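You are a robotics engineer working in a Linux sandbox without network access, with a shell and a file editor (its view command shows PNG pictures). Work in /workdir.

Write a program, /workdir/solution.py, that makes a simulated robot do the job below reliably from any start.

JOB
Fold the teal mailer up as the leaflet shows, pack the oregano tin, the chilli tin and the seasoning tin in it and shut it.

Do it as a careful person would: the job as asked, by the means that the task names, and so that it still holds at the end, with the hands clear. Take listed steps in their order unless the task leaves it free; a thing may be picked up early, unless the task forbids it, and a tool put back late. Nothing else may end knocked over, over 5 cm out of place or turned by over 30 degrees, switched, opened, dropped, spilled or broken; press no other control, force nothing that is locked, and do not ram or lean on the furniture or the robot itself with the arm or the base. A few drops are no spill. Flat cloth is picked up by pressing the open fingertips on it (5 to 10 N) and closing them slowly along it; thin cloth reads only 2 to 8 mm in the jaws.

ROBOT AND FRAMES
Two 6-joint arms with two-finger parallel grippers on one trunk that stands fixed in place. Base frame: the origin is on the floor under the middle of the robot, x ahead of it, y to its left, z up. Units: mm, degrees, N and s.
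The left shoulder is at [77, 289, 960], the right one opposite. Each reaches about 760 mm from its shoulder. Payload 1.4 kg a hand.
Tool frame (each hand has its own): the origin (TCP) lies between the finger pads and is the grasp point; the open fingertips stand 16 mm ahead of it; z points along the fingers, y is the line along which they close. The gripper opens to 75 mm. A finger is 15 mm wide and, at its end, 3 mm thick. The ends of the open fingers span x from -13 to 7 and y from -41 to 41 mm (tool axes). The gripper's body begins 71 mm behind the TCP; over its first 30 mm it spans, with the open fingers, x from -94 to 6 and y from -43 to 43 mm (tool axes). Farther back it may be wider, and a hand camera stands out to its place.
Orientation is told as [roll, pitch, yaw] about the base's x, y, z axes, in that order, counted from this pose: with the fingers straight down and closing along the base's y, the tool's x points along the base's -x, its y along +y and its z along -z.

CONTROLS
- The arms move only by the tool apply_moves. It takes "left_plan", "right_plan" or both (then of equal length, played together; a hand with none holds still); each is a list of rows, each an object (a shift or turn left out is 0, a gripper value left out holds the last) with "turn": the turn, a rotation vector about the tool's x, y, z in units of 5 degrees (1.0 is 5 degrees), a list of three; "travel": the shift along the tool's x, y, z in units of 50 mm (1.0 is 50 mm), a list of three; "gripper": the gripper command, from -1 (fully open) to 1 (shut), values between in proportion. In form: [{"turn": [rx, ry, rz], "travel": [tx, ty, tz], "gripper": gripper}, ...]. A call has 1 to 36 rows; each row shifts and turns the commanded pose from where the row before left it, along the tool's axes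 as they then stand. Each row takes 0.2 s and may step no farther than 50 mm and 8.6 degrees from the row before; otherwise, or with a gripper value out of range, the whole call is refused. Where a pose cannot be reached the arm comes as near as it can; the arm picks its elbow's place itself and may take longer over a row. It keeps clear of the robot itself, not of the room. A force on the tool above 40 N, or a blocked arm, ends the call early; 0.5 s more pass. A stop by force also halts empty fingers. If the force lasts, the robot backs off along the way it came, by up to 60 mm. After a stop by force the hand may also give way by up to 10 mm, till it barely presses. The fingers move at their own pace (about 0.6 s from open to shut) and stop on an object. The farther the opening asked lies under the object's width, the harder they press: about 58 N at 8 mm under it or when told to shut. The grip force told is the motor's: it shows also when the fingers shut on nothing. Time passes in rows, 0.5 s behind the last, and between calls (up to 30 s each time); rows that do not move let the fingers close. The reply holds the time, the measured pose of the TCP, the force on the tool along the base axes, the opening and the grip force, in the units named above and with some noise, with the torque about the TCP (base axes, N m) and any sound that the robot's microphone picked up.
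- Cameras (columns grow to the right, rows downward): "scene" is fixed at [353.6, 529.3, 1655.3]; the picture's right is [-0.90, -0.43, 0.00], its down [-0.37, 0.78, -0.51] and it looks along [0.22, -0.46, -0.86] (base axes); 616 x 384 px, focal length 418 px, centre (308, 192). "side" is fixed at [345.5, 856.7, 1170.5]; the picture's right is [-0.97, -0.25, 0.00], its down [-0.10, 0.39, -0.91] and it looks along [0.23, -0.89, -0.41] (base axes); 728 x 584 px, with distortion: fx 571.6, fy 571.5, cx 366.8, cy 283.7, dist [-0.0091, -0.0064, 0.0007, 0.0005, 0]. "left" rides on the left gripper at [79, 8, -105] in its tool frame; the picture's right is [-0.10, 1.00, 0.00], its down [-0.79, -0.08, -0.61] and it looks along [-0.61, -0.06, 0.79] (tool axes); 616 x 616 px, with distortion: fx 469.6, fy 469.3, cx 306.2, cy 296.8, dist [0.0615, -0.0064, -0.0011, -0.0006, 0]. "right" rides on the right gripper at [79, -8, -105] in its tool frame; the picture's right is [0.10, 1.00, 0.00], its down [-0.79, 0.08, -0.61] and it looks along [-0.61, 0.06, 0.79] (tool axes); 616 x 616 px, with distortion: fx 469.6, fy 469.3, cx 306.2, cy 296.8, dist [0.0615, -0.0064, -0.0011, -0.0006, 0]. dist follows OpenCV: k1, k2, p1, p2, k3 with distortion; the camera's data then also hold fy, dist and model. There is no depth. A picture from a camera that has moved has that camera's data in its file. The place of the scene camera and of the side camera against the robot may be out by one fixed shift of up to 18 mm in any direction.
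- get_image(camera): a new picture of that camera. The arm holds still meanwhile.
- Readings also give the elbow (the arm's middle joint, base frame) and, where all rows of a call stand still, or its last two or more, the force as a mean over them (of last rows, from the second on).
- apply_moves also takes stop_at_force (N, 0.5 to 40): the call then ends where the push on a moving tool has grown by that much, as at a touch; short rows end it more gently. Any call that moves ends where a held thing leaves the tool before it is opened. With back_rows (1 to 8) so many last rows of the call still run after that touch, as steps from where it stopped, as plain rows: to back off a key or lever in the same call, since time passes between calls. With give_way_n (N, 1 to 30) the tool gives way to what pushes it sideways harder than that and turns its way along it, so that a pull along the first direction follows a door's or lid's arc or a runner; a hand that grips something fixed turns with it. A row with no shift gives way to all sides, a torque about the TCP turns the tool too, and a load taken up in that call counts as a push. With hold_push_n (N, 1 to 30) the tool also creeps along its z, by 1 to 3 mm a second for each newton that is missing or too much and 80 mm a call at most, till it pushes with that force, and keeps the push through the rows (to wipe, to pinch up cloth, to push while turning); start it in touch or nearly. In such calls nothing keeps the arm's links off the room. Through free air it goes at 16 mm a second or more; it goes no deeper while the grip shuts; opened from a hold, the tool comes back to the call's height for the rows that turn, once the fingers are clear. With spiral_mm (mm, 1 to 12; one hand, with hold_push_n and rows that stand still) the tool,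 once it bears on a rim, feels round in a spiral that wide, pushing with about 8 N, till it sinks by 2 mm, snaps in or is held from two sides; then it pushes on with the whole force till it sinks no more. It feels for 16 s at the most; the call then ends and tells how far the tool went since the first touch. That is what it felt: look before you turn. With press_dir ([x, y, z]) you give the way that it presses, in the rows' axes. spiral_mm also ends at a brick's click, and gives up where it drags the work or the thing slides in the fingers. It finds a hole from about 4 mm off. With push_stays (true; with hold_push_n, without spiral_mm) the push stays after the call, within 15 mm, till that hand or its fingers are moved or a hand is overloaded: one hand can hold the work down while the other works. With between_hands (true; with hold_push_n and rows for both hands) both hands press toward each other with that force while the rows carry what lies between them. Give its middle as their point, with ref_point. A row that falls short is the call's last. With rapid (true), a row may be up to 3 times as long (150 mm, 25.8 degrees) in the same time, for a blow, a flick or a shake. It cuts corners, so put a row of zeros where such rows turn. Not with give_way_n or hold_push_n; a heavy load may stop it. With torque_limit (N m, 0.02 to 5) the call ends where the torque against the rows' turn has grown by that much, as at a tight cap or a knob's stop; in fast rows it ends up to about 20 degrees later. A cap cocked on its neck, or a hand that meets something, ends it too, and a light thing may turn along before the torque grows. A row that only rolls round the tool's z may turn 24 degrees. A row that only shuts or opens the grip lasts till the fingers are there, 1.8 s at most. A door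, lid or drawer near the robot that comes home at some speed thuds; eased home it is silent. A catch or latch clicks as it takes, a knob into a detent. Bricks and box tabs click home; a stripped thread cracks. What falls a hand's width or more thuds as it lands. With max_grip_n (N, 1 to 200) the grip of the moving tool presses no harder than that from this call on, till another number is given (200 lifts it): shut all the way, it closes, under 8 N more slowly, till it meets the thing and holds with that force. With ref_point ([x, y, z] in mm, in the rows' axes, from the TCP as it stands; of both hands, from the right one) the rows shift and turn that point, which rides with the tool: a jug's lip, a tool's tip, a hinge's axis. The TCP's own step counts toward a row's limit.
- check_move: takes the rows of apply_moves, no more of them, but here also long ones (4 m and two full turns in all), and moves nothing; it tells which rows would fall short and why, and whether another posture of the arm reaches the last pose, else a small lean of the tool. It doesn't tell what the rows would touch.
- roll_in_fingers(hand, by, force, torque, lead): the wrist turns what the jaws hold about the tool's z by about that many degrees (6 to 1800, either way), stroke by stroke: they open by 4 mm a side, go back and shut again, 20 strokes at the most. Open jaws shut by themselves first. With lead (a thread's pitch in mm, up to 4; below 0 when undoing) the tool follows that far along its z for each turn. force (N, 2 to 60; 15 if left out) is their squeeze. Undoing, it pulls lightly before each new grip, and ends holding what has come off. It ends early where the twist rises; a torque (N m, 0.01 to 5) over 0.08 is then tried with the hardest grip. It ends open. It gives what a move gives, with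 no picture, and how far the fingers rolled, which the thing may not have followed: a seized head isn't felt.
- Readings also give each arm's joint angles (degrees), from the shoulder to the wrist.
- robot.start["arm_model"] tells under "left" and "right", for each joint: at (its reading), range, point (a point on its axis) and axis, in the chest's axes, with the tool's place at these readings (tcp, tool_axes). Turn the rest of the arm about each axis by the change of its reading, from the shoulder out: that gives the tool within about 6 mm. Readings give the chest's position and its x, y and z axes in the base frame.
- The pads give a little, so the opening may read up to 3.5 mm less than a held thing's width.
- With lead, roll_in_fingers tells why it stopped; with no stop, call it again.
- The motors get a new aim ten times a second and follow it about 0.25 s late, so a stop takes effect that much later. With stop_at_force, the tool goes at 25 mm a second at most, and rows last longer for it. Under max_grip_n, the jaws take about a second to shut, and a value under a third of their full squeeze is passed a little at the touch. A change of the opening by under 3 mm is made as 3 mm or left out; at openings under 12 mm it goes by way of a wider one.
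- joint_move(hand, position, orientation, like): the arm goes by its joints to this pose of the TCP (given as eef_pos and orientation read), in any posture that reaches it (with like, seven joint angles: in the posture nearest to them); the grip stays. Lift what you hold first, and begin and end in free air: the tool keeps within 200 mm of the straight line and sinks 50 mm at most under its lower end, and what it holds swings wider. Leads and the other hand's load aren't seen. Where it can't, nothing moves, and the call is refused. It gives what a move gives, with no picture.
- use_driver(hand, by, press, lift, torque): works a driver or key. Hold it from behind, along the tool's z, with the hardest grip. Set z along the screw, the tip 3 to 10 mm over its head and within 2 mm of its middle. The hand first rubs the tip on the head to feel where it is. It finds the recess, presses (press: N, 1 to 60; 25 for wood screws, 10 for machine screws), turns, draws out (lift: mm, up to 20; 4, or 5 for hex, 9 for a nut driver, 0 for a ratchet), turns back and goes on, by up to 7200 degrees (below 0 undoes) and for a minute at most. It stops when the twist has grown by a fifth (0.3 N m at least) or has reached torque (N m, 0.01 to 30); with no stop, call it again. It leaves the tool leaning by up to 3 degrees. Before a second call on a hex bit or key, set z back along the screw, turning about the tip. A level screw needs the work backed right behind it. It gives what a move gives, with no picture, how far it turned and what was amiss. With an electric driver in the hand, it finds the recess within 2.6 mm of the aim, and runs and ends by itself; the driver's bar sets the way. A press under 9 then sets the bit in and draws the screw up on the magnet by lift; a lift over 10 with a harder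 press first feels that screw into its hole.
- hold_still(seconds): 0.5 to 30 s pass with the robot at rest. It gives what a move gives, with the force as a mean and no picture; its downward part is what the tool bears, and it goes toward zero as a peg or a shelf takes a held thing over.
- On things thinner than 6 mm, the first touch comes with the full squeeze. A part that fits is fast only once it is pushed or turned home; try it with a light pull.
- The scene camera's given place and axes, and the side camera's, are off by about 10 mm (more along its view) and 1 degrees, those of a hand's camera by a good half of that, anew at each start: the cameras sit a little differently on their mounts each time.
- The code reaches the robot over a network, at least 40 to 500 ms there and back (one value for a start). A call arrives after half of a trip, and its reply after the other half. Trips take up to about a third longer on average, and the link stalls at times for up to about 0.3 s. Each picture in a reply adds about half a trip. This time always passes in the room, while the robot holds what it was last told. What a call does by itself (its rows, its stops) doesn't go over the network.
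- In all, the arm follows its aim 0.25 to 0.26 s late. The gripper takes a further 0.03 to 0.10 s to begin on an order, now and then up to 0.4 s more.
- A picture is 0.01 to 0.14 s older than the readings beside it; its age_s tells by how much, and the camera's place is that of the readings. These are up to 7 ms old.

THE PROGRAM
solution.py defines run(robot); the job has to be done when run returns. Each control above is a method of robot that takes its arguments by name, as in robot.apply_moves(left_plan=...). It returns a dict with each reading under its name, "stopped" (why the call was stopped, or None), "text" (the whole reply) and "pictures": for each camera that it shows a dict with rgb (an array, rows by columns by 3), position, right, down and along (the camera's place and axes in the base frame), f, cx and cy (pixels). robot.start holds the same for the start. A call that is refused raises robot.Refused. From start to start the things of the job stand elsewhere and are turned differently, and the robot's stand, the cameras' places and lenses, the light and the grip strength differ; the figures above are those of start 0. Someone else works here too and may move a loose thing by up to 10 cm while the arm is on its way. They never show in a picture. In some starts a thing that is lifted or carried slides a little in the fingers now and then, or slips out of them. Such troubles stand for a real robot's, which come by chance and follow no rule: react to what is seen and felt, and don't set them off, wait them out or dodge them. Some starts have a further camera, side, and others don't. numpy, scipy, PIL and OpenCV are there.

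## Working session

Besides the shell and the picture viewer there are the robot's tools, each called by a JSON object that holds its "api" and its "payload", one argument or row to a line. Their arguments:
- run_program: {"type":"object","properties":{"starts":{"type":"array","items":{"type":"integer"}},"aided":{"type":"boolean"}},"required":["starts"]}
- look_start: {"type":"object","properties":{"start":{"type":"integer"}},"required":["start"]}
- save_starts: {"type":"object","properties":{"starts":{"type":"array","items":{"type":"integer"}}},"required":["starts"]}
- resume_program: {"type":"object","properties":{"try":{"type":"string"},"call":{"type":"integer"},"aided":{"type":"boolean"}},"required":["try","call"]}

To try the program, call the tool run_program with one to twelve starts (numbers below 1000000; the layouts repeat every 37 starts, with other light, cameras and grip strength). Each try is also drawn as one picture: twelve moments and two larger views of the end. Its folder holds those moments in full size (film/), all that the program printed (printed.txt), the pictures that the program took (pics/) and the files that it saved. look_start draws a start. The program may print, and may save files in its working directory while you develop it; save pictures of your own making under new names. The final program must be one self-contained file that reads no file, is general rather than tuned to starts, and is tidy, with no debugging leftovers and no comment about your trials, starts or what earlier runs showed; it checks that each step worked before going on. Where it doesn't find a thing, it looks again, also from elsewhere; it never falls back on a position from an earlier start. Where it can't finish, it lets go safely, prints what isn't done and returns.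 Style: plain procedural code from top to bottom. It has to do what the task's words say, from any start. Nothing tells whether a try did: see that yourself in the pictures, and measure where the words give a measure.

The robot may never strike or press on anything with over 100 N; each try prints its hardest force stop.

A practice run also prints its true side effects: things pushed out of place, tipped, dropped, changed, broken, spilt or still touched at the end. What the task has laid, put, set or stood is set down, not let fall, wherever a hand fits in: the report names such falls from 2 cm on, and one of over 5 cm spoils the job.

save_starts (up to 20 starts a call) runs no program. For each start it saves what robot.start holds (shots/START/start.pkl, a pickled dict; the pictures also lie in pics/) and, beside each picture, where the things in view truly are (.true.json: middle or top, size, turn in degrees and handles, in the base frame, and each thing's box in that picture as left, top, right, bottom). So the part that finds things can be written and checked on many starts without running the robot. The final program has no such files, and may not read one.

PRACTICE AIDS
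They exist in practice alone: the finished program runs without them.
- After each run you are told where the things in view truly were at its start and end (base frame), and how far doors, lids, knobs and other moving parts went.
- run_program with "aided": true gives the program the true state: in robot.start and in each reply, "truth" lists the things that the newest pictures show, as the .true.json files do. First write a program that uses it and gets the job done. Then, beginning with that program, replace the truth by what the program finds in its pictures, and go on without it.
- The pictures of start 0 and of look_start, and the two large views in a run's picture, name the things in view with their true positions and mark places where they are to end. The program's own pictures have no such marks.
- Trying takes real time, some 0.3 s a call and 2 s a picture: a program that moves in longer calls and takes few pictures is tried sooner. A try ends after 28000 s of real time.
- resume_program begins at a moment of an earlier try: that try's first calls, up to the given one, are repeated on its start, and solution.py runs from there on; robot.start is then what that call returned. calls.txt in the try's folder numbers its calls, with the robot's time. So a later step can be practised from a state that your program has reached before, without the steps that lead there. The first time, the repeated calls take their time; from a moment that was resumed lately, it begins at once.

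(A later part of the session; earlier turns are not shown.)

{"api": "run_program", "payload": {
  "starts": [10,11,13,14,15,16,17,18,19,20],
  "aided": true
}}

```text
start 10: the program ran to its end; ended at 1354 s after 514 calls; force stops 0; side effects: gift flap is still touched; oregano tin was let fall 5 cm into its place; picture: runs/064_start10/film.png
truly, at the start (base frame, mm): teal mailer middle [346.0, 259.0, 741.0], turned -97.0 degrees; oregano tin middle [500.0, -63.0, 753.0], turned 108.0 degrees; teal mailer inside top [350.0, 259.0, 743.0], turned -97.0 degrees; chilli tin middle [423.0, -77.0, 753.0], turned 91.0 degrees; seasoning tin middle [347.0, -92.0, 753.0], turned 105.0 degrees; teal mailer back wall middle [436.0, 248.0, 741.0], turned to -0.0 degrees (shut 90.0, open 0.0); teal mailer left outer wall middle [362.0, 388.0, 741.0], turned to -0.0 degrees (shut 90.0, open 0.0); teal mailer left back ear middle [450.0, 368.0, 741.0], turned to 0.0 degrees (shut 90.0, open 0.0); teal mailer front wall middle [257.0, 270.0, 741.0], turned to -0.0 degrees (shut 90.0, open 0.0); teal mailer left wall top middle [367.0, 423.0, 741.0], turned to 0.0 degrees (shut 90.0, open 0.0); teal mailer lid middle [524.0, 237.0, 741.0], turned to -0.0 degrees (shut 90.0, open 0.0); teal mailer left front ear middle [273.0, 390.0, 741.0], turned to -0.0 degrees (shut 90.0, open 0.0); teal mailer right back ear middle [420.0, 128.0, 741.0], turned to 0.0 degrees (shut 90.0, open 0.0); teal mailer right outer wall middle [330.0, 130.0, 741.0], turned to -0.0 degrees (shut 90.0, open 0.0); teal mailer left lid wing middle [539.0, 347.0, 741.0], turned to 0.0 degrees (shut 90.0, open 0.0); teal mailer left inner wall middle [371.0, 457.0, 741.0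], turned to 0.0 degrees (shut 90.0, open 0.0)
truly, at the end (base frame, mm): teal mailer middle [337.0, 149.0, 747.0], turned -39.0 degrees; oregano tin middle [329.0, 175.0, 756.0], turned 90.0 degrees; teal mailer inside top [340.0, 152.0, 748.0], turned -39.0 degrees; chilli tin middle [423.0, -77.0, 753.0], turned 91.0 degrees; seasoning tin middle [347.0, -92.0, 753.0], turned 105.0 degrees; teal mailer lid middle [382.0, 205.0, 861.0], turned to -0.8 degrees (shut 90.0, open 0.0); teal mailer left wall top middle [266.0, 212.0, 810.0], turned to 86.7 degrees (shut 90.0, open 0.0); teal mailer back wall middle [376.0, 197.0, 773.0], turned to 89.4 degrees (shut 90.0, open 0.0); teal mailer left inner wall middle [267.0, 208.0, 779.0], turned to 92.7 degrees (shut 90.0, open 0.0); teal mailer left lid wing middle [295.0, 273.0, 862.0], turned to 0.0 degrees (shut 90.0, open 0.0); teal mailer left back ear middle [285.0, 236.0, 774.0], turned to 89.5 degrees (shut 90.0, open 0.0); teal mailer left outer wall middle [262.0, 212.0, 778.0], turned to 89.6 degrees (shut 90.0, open 0.0); teal mailer front wall middle [302.0, 105.0, 783.0], turned to 89.4 degrees (shut 90.0, open 0.0); teal mailer left front ear middle [244.0, 184.0, 780.0], turned to 89.5 degrees (shut 90.0, open 0.0); teal mailer tuck flap middle [387.0, 212.0, 946.0], turned to 1.1 degrees (shut 90.0, open 0.0); teal mailer right wall top middle [415.0, 94.0, 810.0], turned to 85.9 degrees (shut 90.0, open 0.0)
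truly, parts that move: teal mailer back wall turns from 90 (shut) to 0 (open) degrees: -0 at the start, -0 to 144.3 on the way, 89.4 at the end; teal mailer left outer wall turns from 90 (shut) to 0 (open) degrees: -0 at the start, -0 to 90.5 on the way, 89.6 at the end; teal mailer left back ear turns from 90 (shut) to 0 (open) degrees: 0 at the start, -22.1 to 153.7 on the way, 89.5 at the end; teal mailer front wall turns from 90 (shut) to 0 (open) degrees: -0 at the start, -0 to 146.9 on the way, 89.4 at the end; teal mailer left wall top turns from 90 (shut) to 0 (open) degrees: 0 at the start, 0 to 99.5 on the way, 86.7 at the end; teal mailer lid turns from 90 (shut) to 0 (open) degrees: -0 at the start, -32.7 to 22.8 on the way, -0.8 at the end; teal mailer left front ear turns from 90 (shut) to 0 (open) degrees: -0 at the start, -27.9 to 155.4 on the way, 89.5 at the end; teal mailer right back ear turns from 90 (shut) to 0 (open) degrees: 0 at the start, -22.1 to 145.4 on the way, 89.5 at the end
FAILED pack GiveUp('the oregano tin cannot be packed') | M[337 149 747] y-39 t5 back=89 beL=90 beR~90 feL=90 feR~90 front=89 inL=93 inR~93 outL=90 outR~90 topL=87 topR=86

start 11: the program ran to its end; ended at 1711 s after 667 calls; force stops 0; side effects: none; picture: runs/064_start11/film.png
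truly, at the start (base frame, mm): teal mailer middle [380.0, 200.0, 741.0], turned -69.0 degrees; oregano tin middle [526.0, -163.0, 753.0], turned -132.0 degrees; teal mailer inside top [384.0, 202.0, 743.0], turned -69.0 degrees; chilli tin middle [577.0, -221.0, 753.0], turned -149.0 degrees; seasoning tin middle [629.0, -280.0, 753.0], turned -135.0 degrees; teal mailer front wall middle [296.0, 167.0, 741.0], turned to 0.0 degrees (shut 90.0, open 0.0); teal mailer right front ear middle [341.0, 55.0, 741.0], turned to -0.0 degrees (shut 90.0, open 0.0); teal mailer right outer wall middle [428.0, 79.0, 741.0], turned to -0.0 degrees (shut 90.0, open 0.0); teal mailer right wall top middle [440.0, 47.0, 741.0], turned to 0.0 degrees (shut 90.0, open 0.0); teal mailer right inner wall middle [453.0, 15.0, 741.0], turned to 0.0 degrees (shut 90.0, open 0.0); teal mailer left front ear middle [253.0, 281.0, 741.0], turned to -0.0 degrees (shut 90.0, open 0.0); teal mailer right back ear middle [507.0, 120.0, 741.0], turned to 0.0 degrees (shut 90.0, open 0.0); teal mailer back wall middle [465.0, 233.0, 741.0], turned to -0.0 degrees (shut 90.0, open 0.0); teal mailer left outer wall middle [333.0, 321.0, 741.0], turned to -0.0 degrees (shut 90.0, open 0.0); teal mailer left wall top middle [320.0, 354.0, 741.0], turned to 0.0 degrees (shut 90.0, open 0.0); teal mailer left back ear middle [419.0, 345.0, 741.0], turned to 0.0 degrees (shut 90.0, open 0.0)
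truly, at the end (base frame, mm): teal mailer middle [383.0, 47.0, 741.0], turned -73.0 degrees; oregano tin middle [378.0, 89.0, 752.0], turned -42.0 degrees; teal mailer inside top [387.0, 48.0, 743.0], turned -73.0 degrees; chilli tin middle [370.0, 42.0, 752.0], turned -52.0 degrees; seasoning tin middle [406.0, 3.0, 752.0], turned -25.0 degrees; teal mailer left wall top middle [355.0, 138.0, 805.0], turned to 82.8 degrees (shut 90.0, open 0.0); narrow packing tray middle [577.0, -220.0, 745.0], turned -139.0 degrees; teal mailer left outer wall middle [354.0, 141.0, 773.0], turned to 89.6 degrees (shut 90.0, open 0.0); teal mailer left back ear middle [386.0, 147.0, 771.0], turned to 89.5 degrees (shut 90.0, open 0.0); teal mailer left inner wall middle [356.0, 134.0, 774.0], turned to 96.5 degrees (shut 90.0, open 0.0); teal mailer right front ear middle [380.0, -54.0, 772.0], turned to 89.5 degrees (shut 90.0, open 0.0); teal mailer left lid wing middle [358.0, 130.0, 779.0], turned to 89.8 degrees (shut 90.0, open 0.0); teal mailer left front ear middle [323.0, 128.0, 772.0], turned to 89.5 degrees (shut 90.0, open 0.0); teal mailer right wall top middle [411.0, -44.0, 805.0], turned to 85.3 degrees (shut 90.0, open 0.0); teal mailer right outer wall middle [412.0, -47.0, 773.0], turned to 89.6 degrees (shut 90.0, open 0.0); teal mailer right inner wall middle [410.0, -40.0, 774.0], turned to 94.0 degrees (shut 90.0, open 0.0)
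truly, parts that move: teal mailer front wall turns from 90 (shut) to 0 (open) degrees: 0 at the start, 0 to 141.6 on the way, 89.4 at the end; teal mailer right front ear turns from 90 (shut) to 0 (open) degrees: -0 at the start, -14 to 155.1 on the way, 89.5 at the end; teal mailer right outer wall turns from 90 (shut) to 0 (open) degrees: -0 at the start, -0 to 90.5 on the way, 89.6 at the end; teal mailer right wall top turns from 90 (shut) to 0 (open) degrees: 0 at the start, -0.1 to 98.7 on the way, 85.3 at the end; teal mailer right inner wall turns from 90 (shut) to 0 (open) degrees: 0 at the start, 0 to 111 on the way, 94 at the end; teal mailer left front ear turns from 90 (shut) to 0 (open) degrees: -0 at the start, -14 to 159.8 on the way, 89.5 at the end; teal mailer right back ear turns from 90 (shut) to 0 (open) degrees: 0 at the start, -27.9 to 145.8 on the way, 89.5 at the end; teal mailer back wall turns from 90 (shut) to 0 (open) degrees: -0 at the start, -0 to 147 on the way, 90.8 at the end
FAILED shut GiveUp('the lid does not shut') | M[383  47 741] y-73 t0 back~91 beL=90 beR~90 feL=90 feR=90 front~89 inL=96 inR=94 lid~92 outL=90 outR=90 topL=83 topR=85 tuck~88 wL=90 wR~89

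start 13: the program ran to its end; ended at 1259 s after 539 calls; force stops 0; side effects: none; picture: runs/064_start13/film.png
truly, at the start (base frame, mm): teal mailer middle [402.0, 106.0, 741.0], turned -124.0 degrees; oregano tin middle [421.0, -212.0, 753.0], turned -76.0 degrees; teal mailer inside top [406.0, 103.0, 743.0], turned -124.0 degrees; chilli tin middle [498.0, -203.0, 753.0], turned -93.0 degrees; seasoning tin middle [576.0, -194.0, 753.0], turned -79.0 degrees; teal mailer right front ear middle [260.0, 56.0, 741.0], turned to -0.0 degrees (shut 90.0, open 0.0); teal mailer right outer wall middle [329.0, -2.0, 741.0], turned to -0.0 degrees (shut 90.0, open 0.0); teal mailer right wall top middle [309.0, -31.0, 741.0], turned to 0.0 degrees (shut 90.0, open 0.0); teal mailer front wall middle [328.0, 156.0, 741.0], turned to 0.0 degrees (shut 90.0, open 0.0); teal mailer right inner wall middle [290.0, -59.0, 741.0], turned to 0.0 degrees (shut 90.0, open 0.0); teal mailer right back ear middle [408.0, -45.0, 741.0], turned to 0.0 degrees (shut 90.0, open 0.0); teal mailer back wall middle [477.0, 54.0, 741.0], turned to -0.0 degrees (shut 90.0, open 0.0); teal mailer left front ear middle [397.0, 256.0, 741.0], turned to -0.0 degrees (shut 90.0, open 0.0); teal mailer left outer wall middle [476.0, 213.0, 741.0], turned to -0.0 degrees (shut 90.0, open 0.0); teal mailer right lid wing middle [489.0, -87.0, 741.0], turned to 0.0 degrees (shut 90.0, open 0.0); teal mailer left wall top middle [496.0, 242.0, 741.0], turned to 0.0 degrees (shut 90.0, open 0.0)
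truly, at the end (base frame, mm): teal mailer middle [248.0, 160.0, 741.0], turned -93.0 degrees; oregano tin middle [257.0, 204.0, 752.0], turned 2.0 degrees; teal mailer inside top [252.0, 160.0, 743.0], turned -93.0 degrees; chilli tin middle [235.0, 157.0, 752.0], turned -12.0 degrees; seasoning tin middle [392.0, 4.0, 749.0], turned 13.0 degrees; teal mailer right lid wing middle [317.0, 47.0, 861.0], turned to -0.8 degrees (shut 90.0, open 0.0); teal mailer tuck flap middle [344.0, 156.0, 942.0], turned to -1.3 degrees (shut 90.0, open 0.0); teal mailer lid middle [321.0, 157.0, 860.0], turned to -16.2 degrees (shut 90.0, open 0.0); teal mailer right wall top middle [244.0, 65.0, 805.0], turned to 81.1 degrees (shut 90.0, open 0.0); teal mailer right back ear middle [276.0, 64.0, 771.0], turned to 89.5 degrees (shut 90.0, open 0.0); teal mailer right inner wall middle [244.0, 69.0, 775.0], turned to 98.1 degrees (shut 90.0, open 0.0); teal mailer right outer wall middle [244.0, 62.0, 773.0], turned to 89.6 degrees (shut 90.0, open 0.0); teal mailer right front ear middle [211.0, 67.0, 772.0], turned to 89.5 degrees (shut 90.0, open 0.0); teal mailer back wall middle [307.0, 157.0, 773.0], turned to 91.0 degrees (shut 90.0, open 0.0); teal mailer left lid wing middle [327.0, 267.0, 861.0], turned to 0.0 degrees (shut 90.0, open 0.0); teal mailer front wall middle [189.0, 163.0, 773.0], turned to 89.5 degrees (shut 90.0, open 0.0)
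truly, parts that move: teal mailer right front ear turns from 90 (shut) to 0 (open) degrees: -0 at the start, -29.3 to 152.5 on the way, 89.5 at the end; teal mailer right outer wall turns from 90 (shut) to 0 (open) degrees: -0 at the start, -0 to 90.5 on the way, 89.6 at the end; teal mailer right wall top turns from 90 (shut) to 0 (open) degrees: 0 at the start, 0 to 98.7 on the way, 81.1 at the end; teal mailer front wall turns from 90 (shut) to 0 (open) degrees: 0 at the start, 0 to 147.3 on the way, 89.5 at the end; teal mailer right inner wall turns from 90 (shut) to 0 (open) degrees: 0 at the start, 0 to 110.9 on the way, 98.1 at the end; teal mailer right back ear turns from 90 (shut) to 0 (open) degrees: 0 at the start, -27.9 to 148.3 on the way, 89.5 at the end; teal mailer back wall turns from 90 (shut) to 0 (open) degrees: -0 at the start, -0 to 146.8 on the way, 91 at the end; teal mailer left front ear turns from 90 (shut) to 0 (open) degrees: -0 at the start, -29.3 to 159.6 on the way, 89.5 at the end
FAILED gripL GiveUp('the side wall cannot be gripped') | M[248 160 741] y-93 t0 back=91 beL~90 beR=90 feL~90 feR=90 front=90 inL~95 inR=98 lid=-16 outL~90 outR=90 topL~84 topR=81

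start 14: the program ran to its end; ended at 1813 s after 667 calls; force stops 0; side effects: none; picture: runs/064_start14/film.png
truly, at the start (base frame, mm): teal mailer middle [417.0, 237.0, 741.0], turned -113.0 degrees; oregano tin middle [510.0, -122.0, 753.0], turned -136.0 degrees; teal mailer inside top [421.0, 235.0, 743.0], turned -113.0 degrees; chilli tin middle [557.0, -184.0, 753.0], turned -153.0 degrees; seasoning tin middle [603.0, -247.0, 753.0], turned -139.0 degrees; teal mailer right front ear middle [288.0, 160.0, 741.0], turned to -0.0 degrees (shut 90.0, open 0.0); teal mailer right outer wall middle [366.0, 117.0, 741.0], turned to -0.0 degrees (shut 90.0, open 0.0); teal mailer right wall top middle [353.0, 85.0, 741.0], turned to 0.0 degrees (shut 90.0, open 0.0); teal mailer right inner wall middle [340.0, 53.0, 741.0], turned to 0.0 degrees (shut 90.0, open 0.0); teal mailer front wall middle [334.0, 272.0, 741.0], turned to 0.0 degrees (shut 90.0, open 0.0); teal mailer right back ear middle [452.0, 90.0, 741.0], turned to 0.0 degrees (shut 90.0, open 0.0); teal mailer back wall middle [500.0, 201.0, 741.0], turned to -0.0 degrees (shut 90.0, open 0.0); teal mailer right lid wing middle [540.0, 65.0, 741.0], turned to 0.0 degrees (shut 90.0, open 0.0); teal mailer left front ear middle [382.0, 383.0, 741.0], turned to -0.0 degrees (shut 90.0, open 0.0); teal mailer left outer wall middle [467.0, 356.0, 741.0], turned to -0.0 degrees (shut 90.0, open 0.0); teal mailer lid middle [582.0, 167.0, 741.0], turned to -0.0 degrees (shut 90.0, open 0.0)
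truly, at the end (base frame, mm): teal mailer middle [382.0, 57.0, 741.0], turned -71.0 degrees; oregano tin middle [384.0, 96.0, 752.0], turned 7.0 degrees; teal mailer inside top [386.0, 58.0, 743.0], turned -71.0 degrees; chilli tin middle [374.0, 48.0, 752.0], turned -56.0 degrees; seasoning tin middle [412.0, 8.0, 752.0], turned -40.0 degrees; teal mailer left wall top middle [352.0, 147.0, 805.0], turned to 87.0 degrees (shut 90.0, open 0.0); teal mailer left back ear middle [382.0, 157.0, 771.0], turned to 89.5 degrees (shut 90.0, open 0.0); teal mailer left outer wall middle [351.0, 150.0, 773.0], turned to 89.6 degrees (shut 90.0, open 0.0); narrow packing tray middle [557.0, -185.0, 745.0], turned -143.0 degrees; teal mailer left inner wall middle [353.0, 143.0, 774.0], turned to 92.4 degrees (shut 90.0, open 0.0); teal mailer left lid wing middle [355.0, 139.0, 779.0], turned to 89.4 degrees (shut 90.0, open 0.0); teal mailer left front ear middle [321.0, 136.0, 772.0], turned to 89.5 degrees (shut 90.0, open 0.0); teal mailer right front ear middle [382.0, -44.0, 772.0], turned to 89.5 degrees (shut 90.0, open 0.0); teal mailer right wall top middle [413.0, -34.0, 805.0], turned to 85.1 degrees (shut 90.0, open 0.0); teal mailer right outer wall middle [414.0, -37.0, 773.0], turned to 89.6 degrees (shut 90.0, open 0.0); teal mailer right inner wall middle [412.0, -30.0, 774.0], turned to 94.3 degrees (shut 90.0, open 0.0)
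truly, parts that move: teal mailer right front ear turns from 90 (shut) to 0 (open) degrees: -0 at the start, -26.2 to 155.1 on the way, 89.5 at the end; teal mailer right outer wall turns from 90 (shut) to 0 (open) degrees: -0 at the start, -0 to 90.5 on the way, 89.6 at the end; teal mailer right wall top turns from 90 (shut) to 0 (open) degrees: 0 at the start, 0 to 98.5 on the way, 85.1 at the end; teal mailer right inner wall turns from 90 (shut) to 0 (open) degrees: 0 at the start, 0 to 110.2 on the way, 94.3 at the end; teal mailer front wall turns from 90 (shut) to 0 (open) degrees: 0 at the start, 0 to 145.8 on the way, 89.4 at the end; teal mailer right back ear turns from 90 (shut) to 0 (open) degrees: 0 at the start, -9.3 to 146.1 on the way, 89.5 at the end; teal mailer back wall turns from 90 (shut) to 0 (open) degrees: -0 at the start, -0 to 144 on the way, 90.8 at the end; teal mailer right lid wing turns from 90 (shut) to 0 (open) degrees: 0 at the start, 0 to 153.7 on the way, 90.7 at the end
FAILED shut GiveUp('the lid does not shut') | M[382  57 741] y-71 t0 back~91 beL=90 beR~90 feL=90 feR=90 front~89 inL=92 inR=94 lid~92 outL=90 outR=90 topL=87 topR=85 tuck~88 wL=89 wR~91

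start 15: the program ran to its end; ended at 827 s after 292 calls; force stops 0; side effects: gift front is still touched; picture: runs/064_start15/film.png
truly, at the start (base frame, mm): teal mailer middle [436.0, 163.0, 741.0], turned -67.0 degrees; oregano tin middle [488.0, -137.0, 753.0], turned 179.0 degrees; teal mailer inside top [439.0, 165.0, 743.0], turned -67.0 degrees; chilli tin middle [477.0, -214.0, 753.0], turned 162.0 degrees; seasoning tin middle [466.0, -291.0, 753.0], turned 176.0 degrees; teal mailer front wall middle [352.0, 128.0, 741.0], turned to 0.0 degrees (shut 90.0, open 0.0); teal mailer right front ear middle [400.0, 17.0, 741.0], turned to -0.0 degrees (shut 90.0, open 0.0); narrow packing tray middle [477.0, -214.0, 745.0], turned 172.0 degrees; teal mailer left front ear middle [307.0, 241.0, 741.0], turned to -0.0 degrees (shut 90.0, open 0.0); teal mailer right outer wall middle [486.0, 43.0, 741.0], turned to -0.0 degrees (shut 90.0, open 0.0); teal mailer right wall top middle [499.0, 11.0, 741.0], turned to 0.0 degrees (shut 90.0, open 0.0); teal mailer left outer wall middle [386.0, 283.0, 741.0], turned to -0.0 degrees (shut 90.0, open 0.0); teal mailer right inner wall middle [512.0, -21.0, 741.0], turned to 0.0 degrees (shut 90.0, open 0.0); teal mailer back wall middle [519.0, 198.0, 741.0], turned to -0.0 degrees (shut 90.0, open 0.0); teal mailer left wall top middle [372.0, 315.0, 741.0], turned to 0.0 degrees (shut 90.0, open 0.0); teal mailer right back ear middle [565.0, 86.0, 741.0], turned to 0.0 degrees (shut 90.0, open 0.0)
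truly, at the end (base frame, mm): teal mailer middle [369.0, 118.0, 742.0], turned -95.0 degrees; oregano tin middle [457.0, -161.0, 753.0], turned -171.0 degrees; teal mailer inside top [373.0, 118.0, 743.0], turned -95.0 degrees; chilli tin middle [460.0, -239.0, 753.0], turned 172.0 degrees; seasoning tin middle [463.0, -317.0, 753.0], turned -174.0 degrees; teal mailer left front ear middle [315.0, 244.0, 772.0], turned to -13.3 degrees (shut 90.0, open 0.0); teal mailer front wall middle [310.0, 123.0, 773.0], turned to 89.9 degrees (shut 90.0, open 0.0); teal mailer left outer wall middle [381.0, 248.0, 742.0], turned to 0.4 degrees (shut 90.0, open 0.0); teal mailer left wall top middle [384.0, 282.0, 742.0], turned to -0.0 degrees (shut 90.0, open 0.0); teal mailer left back ear middle [445.0, 233.0, 771.0], turned to -10.1 degrees (shut 90.0, open 0.0); teal mailer back wall middle [430.0, 113.0, 773.0], turned to 86.2 degrees (shut 90.0, open 0.0); teal mailer left inner wall middle [387.0, 316.0, 742.0], turned to -0.0 degrees (shut 90.0, open 0.0); teal mailer left lid wing middle [446.0, 222.0, 862.0], turned to 0.0 degrees (shut 90.0, open 0.0); teal mailer lid middle [436.0, 112.0, 862.0], turned to -0.1 degrees (shut 90.0, open 0.0); teal mailer right front ear middle [328.0, 28.0, 772.0], turned to 92.6 degrees (shut 90.0, open 0.0); teal mailer right lid wing middle [426.0, 2.0, 862.0], turned to 1.5 degrees (shut 90.0, open 0.0)
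truly, parts that move: teal mailer front wall turns from 90 (shut) to 0 (open) degrees: 0 at the start, -0.1 to 146.3 on the way, 89.9 at the end; teal mailer right front ear turns from 90 (shut) to 0 (open) degrees: -0 at the start, -27.7 to 152.3 on the way, 92.6 at the end; teal mailer left front ear turns from 90 (shut) to 0 (open) degrees: -0 at the start, -27.7 to -0 on the way, -13.3 at the end; teal mailer right outer wall turns from 90 (shut) to 0 (open) degrees: -0 at the start, -0 to 71.6 on the way, 33.4 at the end; teal mailer right wall top turns from 90 (shut) to 0 (open) degrees: 0 at the start, -0.2 to 10.4 on the way, 1.3 at the end; teal mailer left outer wall turns from 90 (shut) to 0 (open) degrees: -0 at the start, -0 to 0.7 on the way, 0.4 at the end; teal mailer right inner wall turns from 90 (shut) to 0 (open) degrees: 0 at the start, -0.1 to 9.5 on the way, 1.3 at the end; teal mailer back wall turns from 90 (shut) to 0 (open) degrees: -0 at the start, -0 to 146 on the way, 86.2 at the end
FAILED sideR GiveUp('the mailer does not look as it should') | M[369 118 742] y-95 t0 back=86 beL=-10 beR~84 feL=-13 feR=93 front=90 outR~33

start 16: the program ran to its end; ended at 1919 s after 714 calls; force stops 0; side effects: none; picture: runs/064_start16/film.png
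truly, at the start (base frame, mm): teal mailer middle [404.0, 169.0, 741.0], turned -121.0 degrees; oregano tin middle [505.0, -140.0, 753.0], turned -94.0 degrees; teal mailer inside top [407.0, 167.0, 743.0], turned -121.0 degrees; chilli tin middle [581.0, -156.0, 753.0], turned -111.0 degrees; seasoning tin middle [658.0, -171.0, 753.0], turned -97.0 degrees; teal mailer front wall middle [326.0, 216.0, 741.0], turned to 0.0 degrees (shut 90.0, open 0.0); teal mailer right front ear middle [264.0, 112.0, 741.0], turned to -0.0 degrees (shut 90.0, open 0.0); teal mailer right outer wall middle [336.0, 58.0, 741.0], turned to -0.0 degrees (shut 90.0, open 0.0); teal mailer back wall middle [481.0, 122.0, 741.0], turned to -0.0 degrees (shut 90.0, open 0.0); teal mailer right wall top middle [318.0, 28.0, 741.0], turned to 0.0 degrees (shut 90.0, open 0.0); teal mailer left front ear middle [390.0, 319.0, 741.0], turned to -0.0 degrees (shut 90.0, open 0.0); teal mailer left outer wall middle [471.0, 281.0, 741.0], turned to -0.0 degrees (shut 90.0, open 0.0); teal mailer right back ear middle [417.0, 20.0, 741.0], turned to 0.0 degrees (shut 90.0, open 0.0); teal mailer right inner wall middle [300.0, -1.0, 741.0], turned to 0.0 degrees (shut 90.0, open 0.0); teal mailer left wall top middle [489.0, 310.0, 741.0], turned to 0.0 degrees (shut 90.0, open 0.0); teal mailer left back ear middle [543.0, 227.0, 741.0], turned to 0.0 degrees (shut 90.0, open 0.0)
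truly, at the end (base frame, mm): teal mailer middle [370.0, 57.0, 741.0], turned -76.0 degrees; oregano tin middle [365.0, 108.0, 752.0], turned -8.0 degrees; teal mailer inside top [374.0, 58.0, 743.0], turned -76.0 degrees; chilli tin middle [355.0, 56.0, 752.0], turned -23.0 degrees; seasoning tin middle [392.0, 12.0, 752.0], turned -4.0 degrees; teal mailer left wall top middle [348.0, 150.0, 805.0], turned to 85.6 degrees (shut 90.0, open 0.0); teal mailer left outer wall middle [347.0, 153.0, 773.0], turned to 89.6 degrees (shut 90.0, open 0.0); teal mailer left back ear middle [380.0, 157.0, 771.0], turned to 89.5 degrees (shut 90.0, open 0.0); teal mailer left inner wall middle [349.0, 146.0, 774.0], turned to 93.7 degrees (shut 90.0, open 0.0); teal mailer left front ear middle [316.0, 142.0, 772.0], turned to 89.5 degrees (shut 90.0, open 0.0); teal mailer left lid wing middle [351.0, 142.0, 779.0], turned to 89.1 degrees (shut 90.0, open 0.0); teal mailer right front ear middle [360.0, -43.0, 772.0], turned to 89.5 degrees (shut 90.0, open 0.0); teal mailer right wall top middle [393.0, -36.0, 805.0], turned to 84.4 degrees (shut 90.0, open 0.0); teal mailer right outer wall middle [393.0, -39.0, 773.0], turned to 89.6 degrees (shut 90.0, open 0.0); teal mailer right inner wall middle [392.0, -32.0, 774.0], turned to 95.0 degrees (shut 90.0, open 0.0); teal mailer right lid wing middle [392.0, -27.0, 779.0], turned to 89.9 degrees (shut 90.0, open 0.0)
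truly, parts that move: teal mailer front wall turns from 90 (shut) to 0 (open) degrees: 0 at the start, 0 to 145.8 on the way, 89.4 at the end; teal mailer right front ear turns from 90 (shut) to 0 (open) degrees: -0 at the start, -26.4 to 150.7 on the way, 89.5 at the end; teal mailer right outer wall turns from 90 (shut) to 0 (open) degrees: -0 at the start, -0 to 90.4 on the way, 89.6 at the end; teal mailer back wall turns from 90 (shut) to 0 (open) degrees: -0 at the start, -0 to 145.6 on the way, 90.8 at the end; teal mailer right wall top turns from 90 (shut) to 0 (open) degrees: 0 at the start, -0.1 to 98.8 on the way, 84.4 at the end; teal mailer left front ear turns from 90 (shut) to 0 (open) degrees: -0 at the start, -26.4 to 157.3 on the way, 89.5 at the end; teal mailer left outer wall turns from 90 (shut) to 0 (open) degrees: -0 at the start, -0 to 90.5 on the way, 89.6 at the end; teal mailer right back ear turns from 90 (shut) to 0 (open) degrees: 0 at the start, -25.7 to 141.7 on the way, 89.5 at the end
FAILED shut GiveUp('the lid does not shut') | M[370  57 741] y-76 t0 back~91 beL=90 beR~90 feL=90 feR=90 front~89 inL=94 inR=95 lid~92 outL=90 outR=90 topL=86 topR=84 tuck~88 wL=89 wR=90

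start 17: the program ran to its end; ended at 1967 s after 724 calls; force stops 0; side effects: none; picture: runs/064_start17/film.png
truly, at the start (base frame, mm): teal mailer middle [335.0, 258.0, 741.0], turned -79.0 degrees; oregano tin middle [514.0, -235.0, 753.0], turned -14.0 degrees; teal mailer inside top [339.0, 259.0, 743.0], turned -79.0 degrees; chilli tin middle [541.0, -162.0, 753.0], turned -31.0 degrees; seasoning tin middle [569.0, -89.0, 753.0], turned -17.0 degrees; teal mailer back wall middle [424.0, 276.0, 741.0], turned to -0.0 degrees (shut 90.0, open 0.0); teal mailer right outer wall middle [360.0, 131.0, 741.0], turned to -0.0 degrees (shut 90.0, open 0.0); teal mailer front wall middle [247.0, 241.0, 741.0], turned to 0.0 degrees (shut 90.0, open 0.0); teal mailer right back ear middle [446.0, 157.0, 741.0], turned to 0.0 degrees (shut 90.0, open 0.0); teal mailer right wall top middle [367.0, 97.0, 741.0], turned to 0.0 degrees (shut 90.0, open 0.0); teal mailer right front ear middle [271.0, 122.0, 741.0], turned to -0.0 degrees (shut 90.0, open 0.0); teal mailer left outer wall middle [310.0, 386.0, 741.0], turned to -0.0 degrees (shut 90.0, open 0.0); teal mailer lid middle [511.0, 293.0, 741.0], turned to -0.0 degrees (shut 90.0, open 0.0); teal mailer left back ear middle [399.0, 394.0, 741.0], turned to 0.0 degrees (shut 90.0, open 0.0); teal mailer right inner wall middle [374.0, 63.0, 741.0], turned to 0.0 degrees (shut 90.0, open 0.0); teal mailer right lid wing middle [533.0, 185.0, 741.0], turned to 0.0 degrees (shut 90.0, open 0.0)
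truly, at the end (base frame, mm): teal mailer middle [389.0, 70.0, 741.0], turned -68.0 degrees; oregano tin middle [381.0, 128.0, 752.0], turned 101.0 degrees; teal mailer inside top [393.0, 72.0, 743.0], turned -68.0 degrees; chilli tin middle [379.0, 79.0, 752.0], turned 74.0 degrees; seasoning tin middle [418.0, 38.0, 752.0], turned -164.0 degrees; teal mailer left wall top middle [353.0, 158.0, 805.0], turned to 87.6 degrees (shut 90.0, open 0.0); teal mailer left back ear middle [383.0, 170.0, 771.0], turned to 89.5 degrees (shut 90.0, open 0.0); teal mailer left outer wall middle [352.0, 161.0, 773.0], turned to 89.6 degrees (shut 90.0, open 0.0); teal mailer left inner wall middle [355.0, 155.0, 774.0], turned to 91.8 degrees (shut 90.0, open 0.0); teal mailer left lid wing middle [357.0, 151.0, 779.0], turned to 89.3 degrees (shut 90.0, open 0.0); teal mailer left front ear middle [323.0, 145.0, 772.0], turned to 89.5 degrees (shut 90.0, open 0.0); narrow packing tray middle [530.0, -180.0, 745.0], turned -15.0 degrees; teal mailer right front ear middle [395.0, -31.0, 772.0], turned to 89.5 degrees (shut 90.0, open 0.0); letter p block middle [532.0, 783.0, 753.0], turned -98.0 degrees; teal mailer right wall top middle [426.0, -18.0, 804.0], turned to 91.5 degrees (shut 90.0, open 0.0); teal mailer lid middle [390.0, 70.0, 802.0], turned to 91.5 degrees (shut 90.0, open 0.0)
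truly, parts that move: teal mailer back wall turns from 90 (shut) to 0 (open) degrees: -0 at the start, -0 to 142.1 on the way, 90.8 at the end; teal mailer right outer wall turns from 90 (shut) to 0 (open) degrees: -0 at the start, -0 to 90.5 on the way, 89.6 at the end; teal mailer front wall turns from 90 (shut) to 0 (open) degrees: 0 at the start, 0 to 147 on the way, 89.4 at the end; teal mailer right back ear turns from 90 (shut) to 0 (open) degrees: 0 at the start, -5.4 to 143.2 on the way, 89.5 at the end; teal mailer right wall top turns from 90 (shut) to 0 (open) degrees: 0 at the start, 0 to 94.1 on the way, 91.5 at the end; teal mailer right front ear turns from 90 (shut) to 0 (open) degrees: -0 at the start, -28 to 155.8 on the way, 89.5 at the end; teal mailer left outer wall turns from 90 (shut) to 0 (open) degrees: -0 at the start, -0 to 90.4 on the way, 89.6 at the end; teal mailer lid turns from 90 (shut) to 0 (open) degrees: -0 at the start, -32.1 to 91.5 on the way, 91.5 at the end
FAILED shut GiveUp('the lid does not shut') | M[389  70 741] y-68 t0 back~91 beL=90 beR~90 feL=90 feR=90 front~89 inL=92 inR~88 lid=92 outL=90 outR~90 topL=88 topR=92 tuck~88 wL=89 wR~89

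start 18: the program ran to its end; ended at 69 s after 32 calls; force stops 0; side effects: none; picture: runs/064_start18/film.png
truly, at the start (base frame, mm): teal mailer middle [355.0, 300.0, 741.0], turned -74.0 degrees; oregano tin middle [537.0, -136.0, 753.0], turned 76.0 degrees; teal mailer inside top [359.0, 301.0, 743.0], turned -74.0 degrees; chilli tin middle [464.0, -108.0, 753.0], turned 59.0 degrees; seasoning tin middle [392.0, -80.0, 753.0], turned 73.0 degrees; teal mailer right outer wall middle [390.0, 175.0, 741.0], turned to -0.0 degrees (shut 90.0, open 0.0); teal mailer right front ear middle [302.0, 159.0, 741.0], turned to -0.0 degrees (shut 90.0, open 0.0); teal mailer right wall top middle [400.0, 141.0, 741.0], turned to 0.0 degrees (shut 90.0, open 0.0); teal mailer front wall middle [268.0, 276.0, 741.0], turned to 0.0 degrees (shut 90.0, open 0.0); teal mailer right inner wall middle [409.0, 108.0, 741.0], turned to 0.0 degrees (shut 90.0, open 0.0); teal mailer right back ear middle [474.0, 207.0, 741.0], turned to 0.0 degrees (shut 90.0, open 0.0); teal mailer back wall middle [442.0, 324.0, 741.0], turned to -0.0 degrees (shut 90.0, open 0.0); teal mailer left front ear middle [236.0, 393.0, 741.0], turned to -0.0 degrees (shut 90.0, open 0.0); teal mailer left outer wall middle [320.0, 425.0, 741.0], turned to -0.0 degrees (shut 90.0, open 0.0); teal mailer right lid wing middle [558.0, 242.0, 741.0], turned to 0.0 degrees (shut 90.0, open 0.0); teal mailer lid middle [528.0, 348.0, 741.0], turned to -0.0 degrees (shut 90.0, open 0.0)
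truly, at the end (base frame, mm): teal mailer middle [355.0, 300.0, 741.0], turned -74.0 degrees; oregano tin middle [537.0, -136.0, 753.0], turned 76.0 degrees; teal mailer inside top [359.0, 301.0, 743.0], turned -74.0 degrees; chilli tin middle [464.0, -108.0, 753.0], turned 59.0 degrees; seasoning tin middle [392.0, -80.0, 753.0], turned 73.0 degrees; teal mailer left inner wall middle [301.0, 492.0, 741.0], turned to 0.0 degrees (shut 90.0, open 0.0); teal mailer left wall top middle [311.0, 459.0, 741.0], turned to 0.0 degrees (shut 90.0, open 0.0); teal mailer left outer wall middle [320.0, 425.0, 741.0], turned to -0.0 degrees (shut 90.0, open 0.0); teal mailer left back ear middle [408.0, 441.0, 741.0], turned to 0.0 degrees (shut 90.0, open 0.0); teal mailer left front ear middle [236.0, 393.0, 741.0], turned to -0.0 degrees (shut 90.0, open 0.0); teal mailer left lid wing middle [499.0, 455.0, 741.0], turned to 0.0 degrees (shut 90.0, open 0.0); teal mailer back wall middle [442.0, 324.0, 741.0], turned to -0.0 degrees (shut 90.0, open 0.0); teal mailer front wall middle [268.0, 276.0, 741.0], turned to 0.0 degrees (shut 90.0, open 0.0); teal mailer lid middle [528.0, 348.0, 741.0], turned to -0.0 degrees (shut 90.0, open 0.0); teal mailer right outer wall middle [390.0, 175.0, 741.0], turned to -0.0 degrees (shut 90.0, open 0.0); teal mailer right back ear middle [474.0, 207.0, 741.0], turned to 0.0 degrees (shut 90.0, open 0.0)
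truly, parts that move: teal mailer right outer wall turns from 90 (shut) to 0 (open) degrees: -0 at the start, -0 to -0 on the way, -0 at the end; teal mailer right front ear turns from 90 (shut) to 0 (open) degrees: -0 at the start, -0 to -0 on the way, -0 at the end; teal mailer right wall top turns from 90 (shut) to 0 (open) degrees: 0 at the start, 0 to 0 on the way, 0 at the end; teal mailer front wall turns from 90 (shut) to 0 (open) degrees: 0 at the start, 0 to 0 on the way, 0 at the end; teal mailer right inner wall turns from 90 (shut) to 0 (open) degrees: 0 at the start, 0 to 0 on the way, 0 at the end; teal mailer right back ear turns from 90 (shut) to 0 (open) degrees: 0 at the start, 0 to 0 on the way, 0 at the end; teal mailer back wall turns from 90 (shut) to 0 (open) degrees: -0 at the start, -0 to -0 on the way, -0 at the end; teal mailer left front ear turns from 90 (shut) to 0 (open) degrees: -0 at the start, -0 to -0 on the way, -0 at the end
FAILED bearings GiveUp('the right hand cannot look at the blank') | M[355 300 741] y-74 t0

start 19: the program ran to its end; ended at 1699 s after 687 calls; force stops 0; side effects: none; picture: runs/064_start19/film.png
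truly, at the start (base frame, mm): teal mailer middle [375.0, 60.0, 741.0], turned -120.0 degrees; oregano tin middle [396.0, -201.0, 753.0], turned -126.0 degrees; teal mailer inside top [379.0, 58.0, 743.0], turned -120.0 degrees; chilli tin middle [453.0, -254.0, 753.0], turned -143.0 degrees; seasoning tin middle [511.0, -306.0, 753.0], turned -129.0 degrees; teal mailer front wall middle [298.0, 106.0, 741.0], turned to 0.0 degrees (shut 90.0, open 0.0); teal mailer right front ear middle [237.0, 1.0, 741.0], turned to -0.0 degrees (shut 90.0, open 0.0); teal mailer right outer wall middle [309.0, -52.0, 741.0], turned to -0.0 degrees (shut 90.0, open 0.0); teal mailer back wall middle [453.0, 14.0, 741.0], turned to -0.0 degrees (shut 90.0, open 0.0); teal mailer left front ear middle [360.0, 210.0, 741.0], turned to -0.0 degrees (shut 90.0, open 0.0); teal mailer left outer wall middle [441.0, 172.0, 741.0], turned to -0.0 degrees (shut 90.0, open 0.0); teal mailer right wall top middle [292.0, -82.0, 741.0], turned to 0.0 degrees (shut 90.0, open 0.0); teal mailer right back ear middle [391.0, -90.0, 741.0], turned to 0.0 degrees (shut 90.0, open 0.0); teal mailer left wall top middle [459.0, 202.0, 741.0], turned to 0.0 degrees (shut 90.0, open 0.0); teal mailer right inner wall middle [274.0, -112.0, 741.0], turned to 0.0 degrees (shut 90.0, open 0.0); narrow packing tray middle [453.0, -254.0, 745.0], turned -133.0 degrees
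truly, at the end (base frame, mm): teal mailer middle [374.0, 69.0, 741.0], turned -76.0 degrees; oregano tin middle [371.0, 115.0, 752.0], turned -39.0 degrees; teal mailer inside top [378.0, 70.0, 743.0], turned -76.0 degrees; chilli tin middle [360.0, 66.0, 752.0], turned -40.0 degrees; seasoning tin middle [397.0, 29.0, 752.0], turned -19.0 degrees; narrow packing tray middle [453.0, -254.0, 745.0], turned -133.0 degrees; teal mailer left wall top middle [351.0, 161.0, 805.0], turned to 85.1 degrees (shut 90.0, open 0.0); letter p block middle [532.0, 683.0, 753.0], turned -98.0 degrees; teal mailer left outer wall middle [350.0, 165.0, 773.0], turned to 89.6 degrees (shut 90.0, open 0.0); teal mailer left back ear middle [382.0, 169.0, 771.0], turned to 89.5 degrees (shut 90.0, open 0.0); teal mailer left inner wall middle [351.0, 158.0, 774.0], turned to 94.2 degrees (shut 90.0, open 0.0); teal mailer left lid wing middle [353.0, 154.0, 779.0], turned to 89.1 degrees (shut 90.0, open 0.0); teal mailer left front ear middle [319.0, 153.0, 772.0], turned to 89.5 degrees (shut 90.0, open 0.0); letter r block middle [594.0, 655.0, 753.0], turned -176.0 degrees; teal mailer right front ear middle [366.0, -31.0, 772.0], turned to 89.5 degrees (shut 90.0, open 0.0); teal mailer right wall top middle [398.0, -23.0, 805.0], turned to 86.7 degrees (shut 90.0, open 0.0)
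truly, parts that move: teal mailer front wall turns from 90 (shut) to 0 (open) degrees: 0 at the start, 0 to 144.3 on the way, 89.4 at the end; teal mailer right front ear turns from 90 (shut) to 0 (open) degrees: -0 at the start, -22 to 152 on the way, 89.5 at the end; teal mailer right outer wall turns from 90 (shut) to 0 (open) degrees: -0 at the start, -0 to 90.5 on the way, 89.6 at the end; teal mailer back wall turns from 90 (shut) to 0 (open) degrees: -0 at the start, -0 to 146 on the way, 90.8 at the end; teal mailer left front ear turns from 90 (shut) to 0 (open) degrees: -0 at the start, -22 to 161.6 on the way, 89.5 at the end; teal mailer left outer wall turns from 90 (shut) to 0 (open) degrees: -0 at the start, -0 to 90.5 on the way, 89.6 at the end; teal mailer right wall top turns from 90 (shut) to 0 (open) degrees: 0 at the start, 0 to 99.1 on the way, 86.7 at the end; teal mailer right back ear turns from 90 (shut) to 0 (open) degrees: 0 at the start, -26.8 to 145 on the way, 89.5 at the end
FAILED shut GiveUp('the lid does not shut') | M[374  69 741] y-76 t0 back~91 beL=90 beR~90 feL=90 feR=90 front~89 inL=94 inR~93 lid~92 outL=90 outR~90 topL=85 topR~87 tuck~88 wL=89 wR~89

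start 20: the program ran to its end; ended at 1671 s after 722 calls; force stops 0; side effects: gift tray was pushed out of place; picture: runs/064_start20/film.png
truly, at the start (base frame, mm): teal mailer middle [327.0, 234.0, 741.0], turned -112.0 degrees; oregano tin middle [566.0, -230.0, 753.0], turned 38.0 degrees; teal mailer inside top [330.0, 233.0, 743.0], turned -112.0 degrees; chilli tin middle [525.0, -164.0, 753.0], turned 21.0 degrees; seasoning tin middle [485.0, -97.0, 753.0], turned 35.0 degrees; teal mailer back wall middle [411.0, 200.0, 741.0], turned to -0.0 degrees (shut 90.0, open 0.0); teal mailer right outer wall middle [278.0, 114.0, 741.0], turned to -0.0 degrees (shut 90.0, open 0.0); teal mailer right back ear middle [363.0, 88.0, 741.0], turned to 0.0 degrees (shut 90.0, open 0.0); teal mailer front wall middle [243.0, 268.0, 741.0], turned to 0.0 degrees (shut 90.0, open 0.0); teal mailer right wall top middle [264.0, 82.0, 741.0], turned to 0.0 degrees (shut 90.0, open 0.0); teal mailer lid middle [493.0, 166.0, 741.0], turned to -0.0 degrees (shut 90.0, open 0.0); teal mailer right front ear middle [198.0, 156.0, 741.0], turned to -0.0 degrees (shut 90.0, open 0.0); teal mailer left back ear middle [455.0, 313.0, 741.0], turned to 0.0 degrees (shut 90.0, open 0.0); teal mailer left outer wall middle [376.0, 355.0, 741.0], turned to -0.0 degrees (shut 90.0, open 0.0); teal mailer right lid wing middle [452.0, 64.0, 741.0], turned to 0.0 degrees (shut 90.0, open 0.0); teal mailer right inner wall middle [251.0, 50.0, 741.0], turned to 0.0 degrees (shut 90.0, open 0.0)
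truly, at the end (base frame, mm): teal mailer middle [552.0, 177.0, 741.0], turned -60.0 degrees; oregano tin middle [524.0, 224.0, 752.0], turned 177.0 degrees; teal mailer inside top [555.0, 179.0, 743.0], turned -60.0 degrees; chilli tin middle [528.0, 164.0, 752.0], turned 155.0 degrees; seasoning tin middle [579.0, 128.0, 752.0], turned 154.0 degrees; teal mailer tuck flap middle [524.0, 161.0, 891.0], turned to 73.5 degrees (shut 90.0, open 0.0); teal mailer lid middle [574.0, 191.0, 852.0], turned to 33.8 degrees (shut 90.0, open 0.0); teal mailer left lid wing middle [513.0, 256.0, 839.0], turned to 88.7 degrees (shut 90.0, open 0.0); teal mailer left wall top middle [504.0, 260.0, 805.0], turned to 88.8 degrees (shut 90.0, open 0.0); teal mailer right lid wing middle [601.0, 105.0, 839.0], turned to 89.8 degrees (shut 90.0, open 0.0); teal mailer front wall middle [501.0, 148.0, 773.0], turned to 89.7 degrees (shut 90.0, open 0.0); teal mailer left inner wall middle [506.0, 256.0, 774.0], turned to 90.6 degrees (shut 90.0, open 0.0); teal mailer left outer wall middle [502.0, 262.0, 773.0], turned to 89.6 degrees (shut 90.0, open 0.0); teal mailer left front ear middle [476.0, 243.0, 772.0], turned to 89.5 degrees (shut 90.0, open 0.0); teal mailer back wall middle [603.0, 207.0, 773.0], turned to 90.5 degrees (shut 90.0, open 0.0); teal mailer left back ear middle [532.0, 276.0, 771.0], turned to 89.5 degrees (shut 90.0, open 0.0)
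truly, parts that move: teal mailer back wall turns from 90 (shut) to 0 (open) degrees: -0 at the start, -0 to 145.9 on the way, 90.5 at the end; teal mailer right outer wall turns from 90 (shut) to 0 (open) degrees: -0 at the start, -0 to 90.5 on the way, 89.6 at the end; teal mailer right back ear turns from 90 (shut) to 0 (open) degrees: 0 at the start, -26.6 to 144.5 on the way, 89.5 at the end; teal mailer front wall turns from 90 (shut) to 0 (open) degrees: 0 at the start, 0 to 144.2 on the way, 89.7 at the end; teal mailer right wall top turns from 90 (shut) to 0 (open) degrees: 0 at the start, 0 to 98.3 on the way, 85.3 at the end; teal mailer lid turns from 90 (shut) to 0 (open) degrees: -0 at the start, -37.4 to 63.5 on the way, 33.8 at the end; teal mailer right front ear turns from 90 (shut) to 0 (open) degrees: -0 at the start, -22 to 156.4 on the way, 89.5 at the end; teal mailer left back ear turns from 90 (shut) to 0 (open) degrees: 0 at the start, -26.6 to 151.9 on the way, 89.5 at the end
FAILED shut GiveUp('the left hand does not get to the mailer') | M[552 177 741] y-60 t0 back=90 beL=90 beR~90 feL=90 feR~90 front=90 inL=91 inR~94 lid=34 outL=90 outR~90 topL=89 topR~85 tuck=74 wL=89 wR=90
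```

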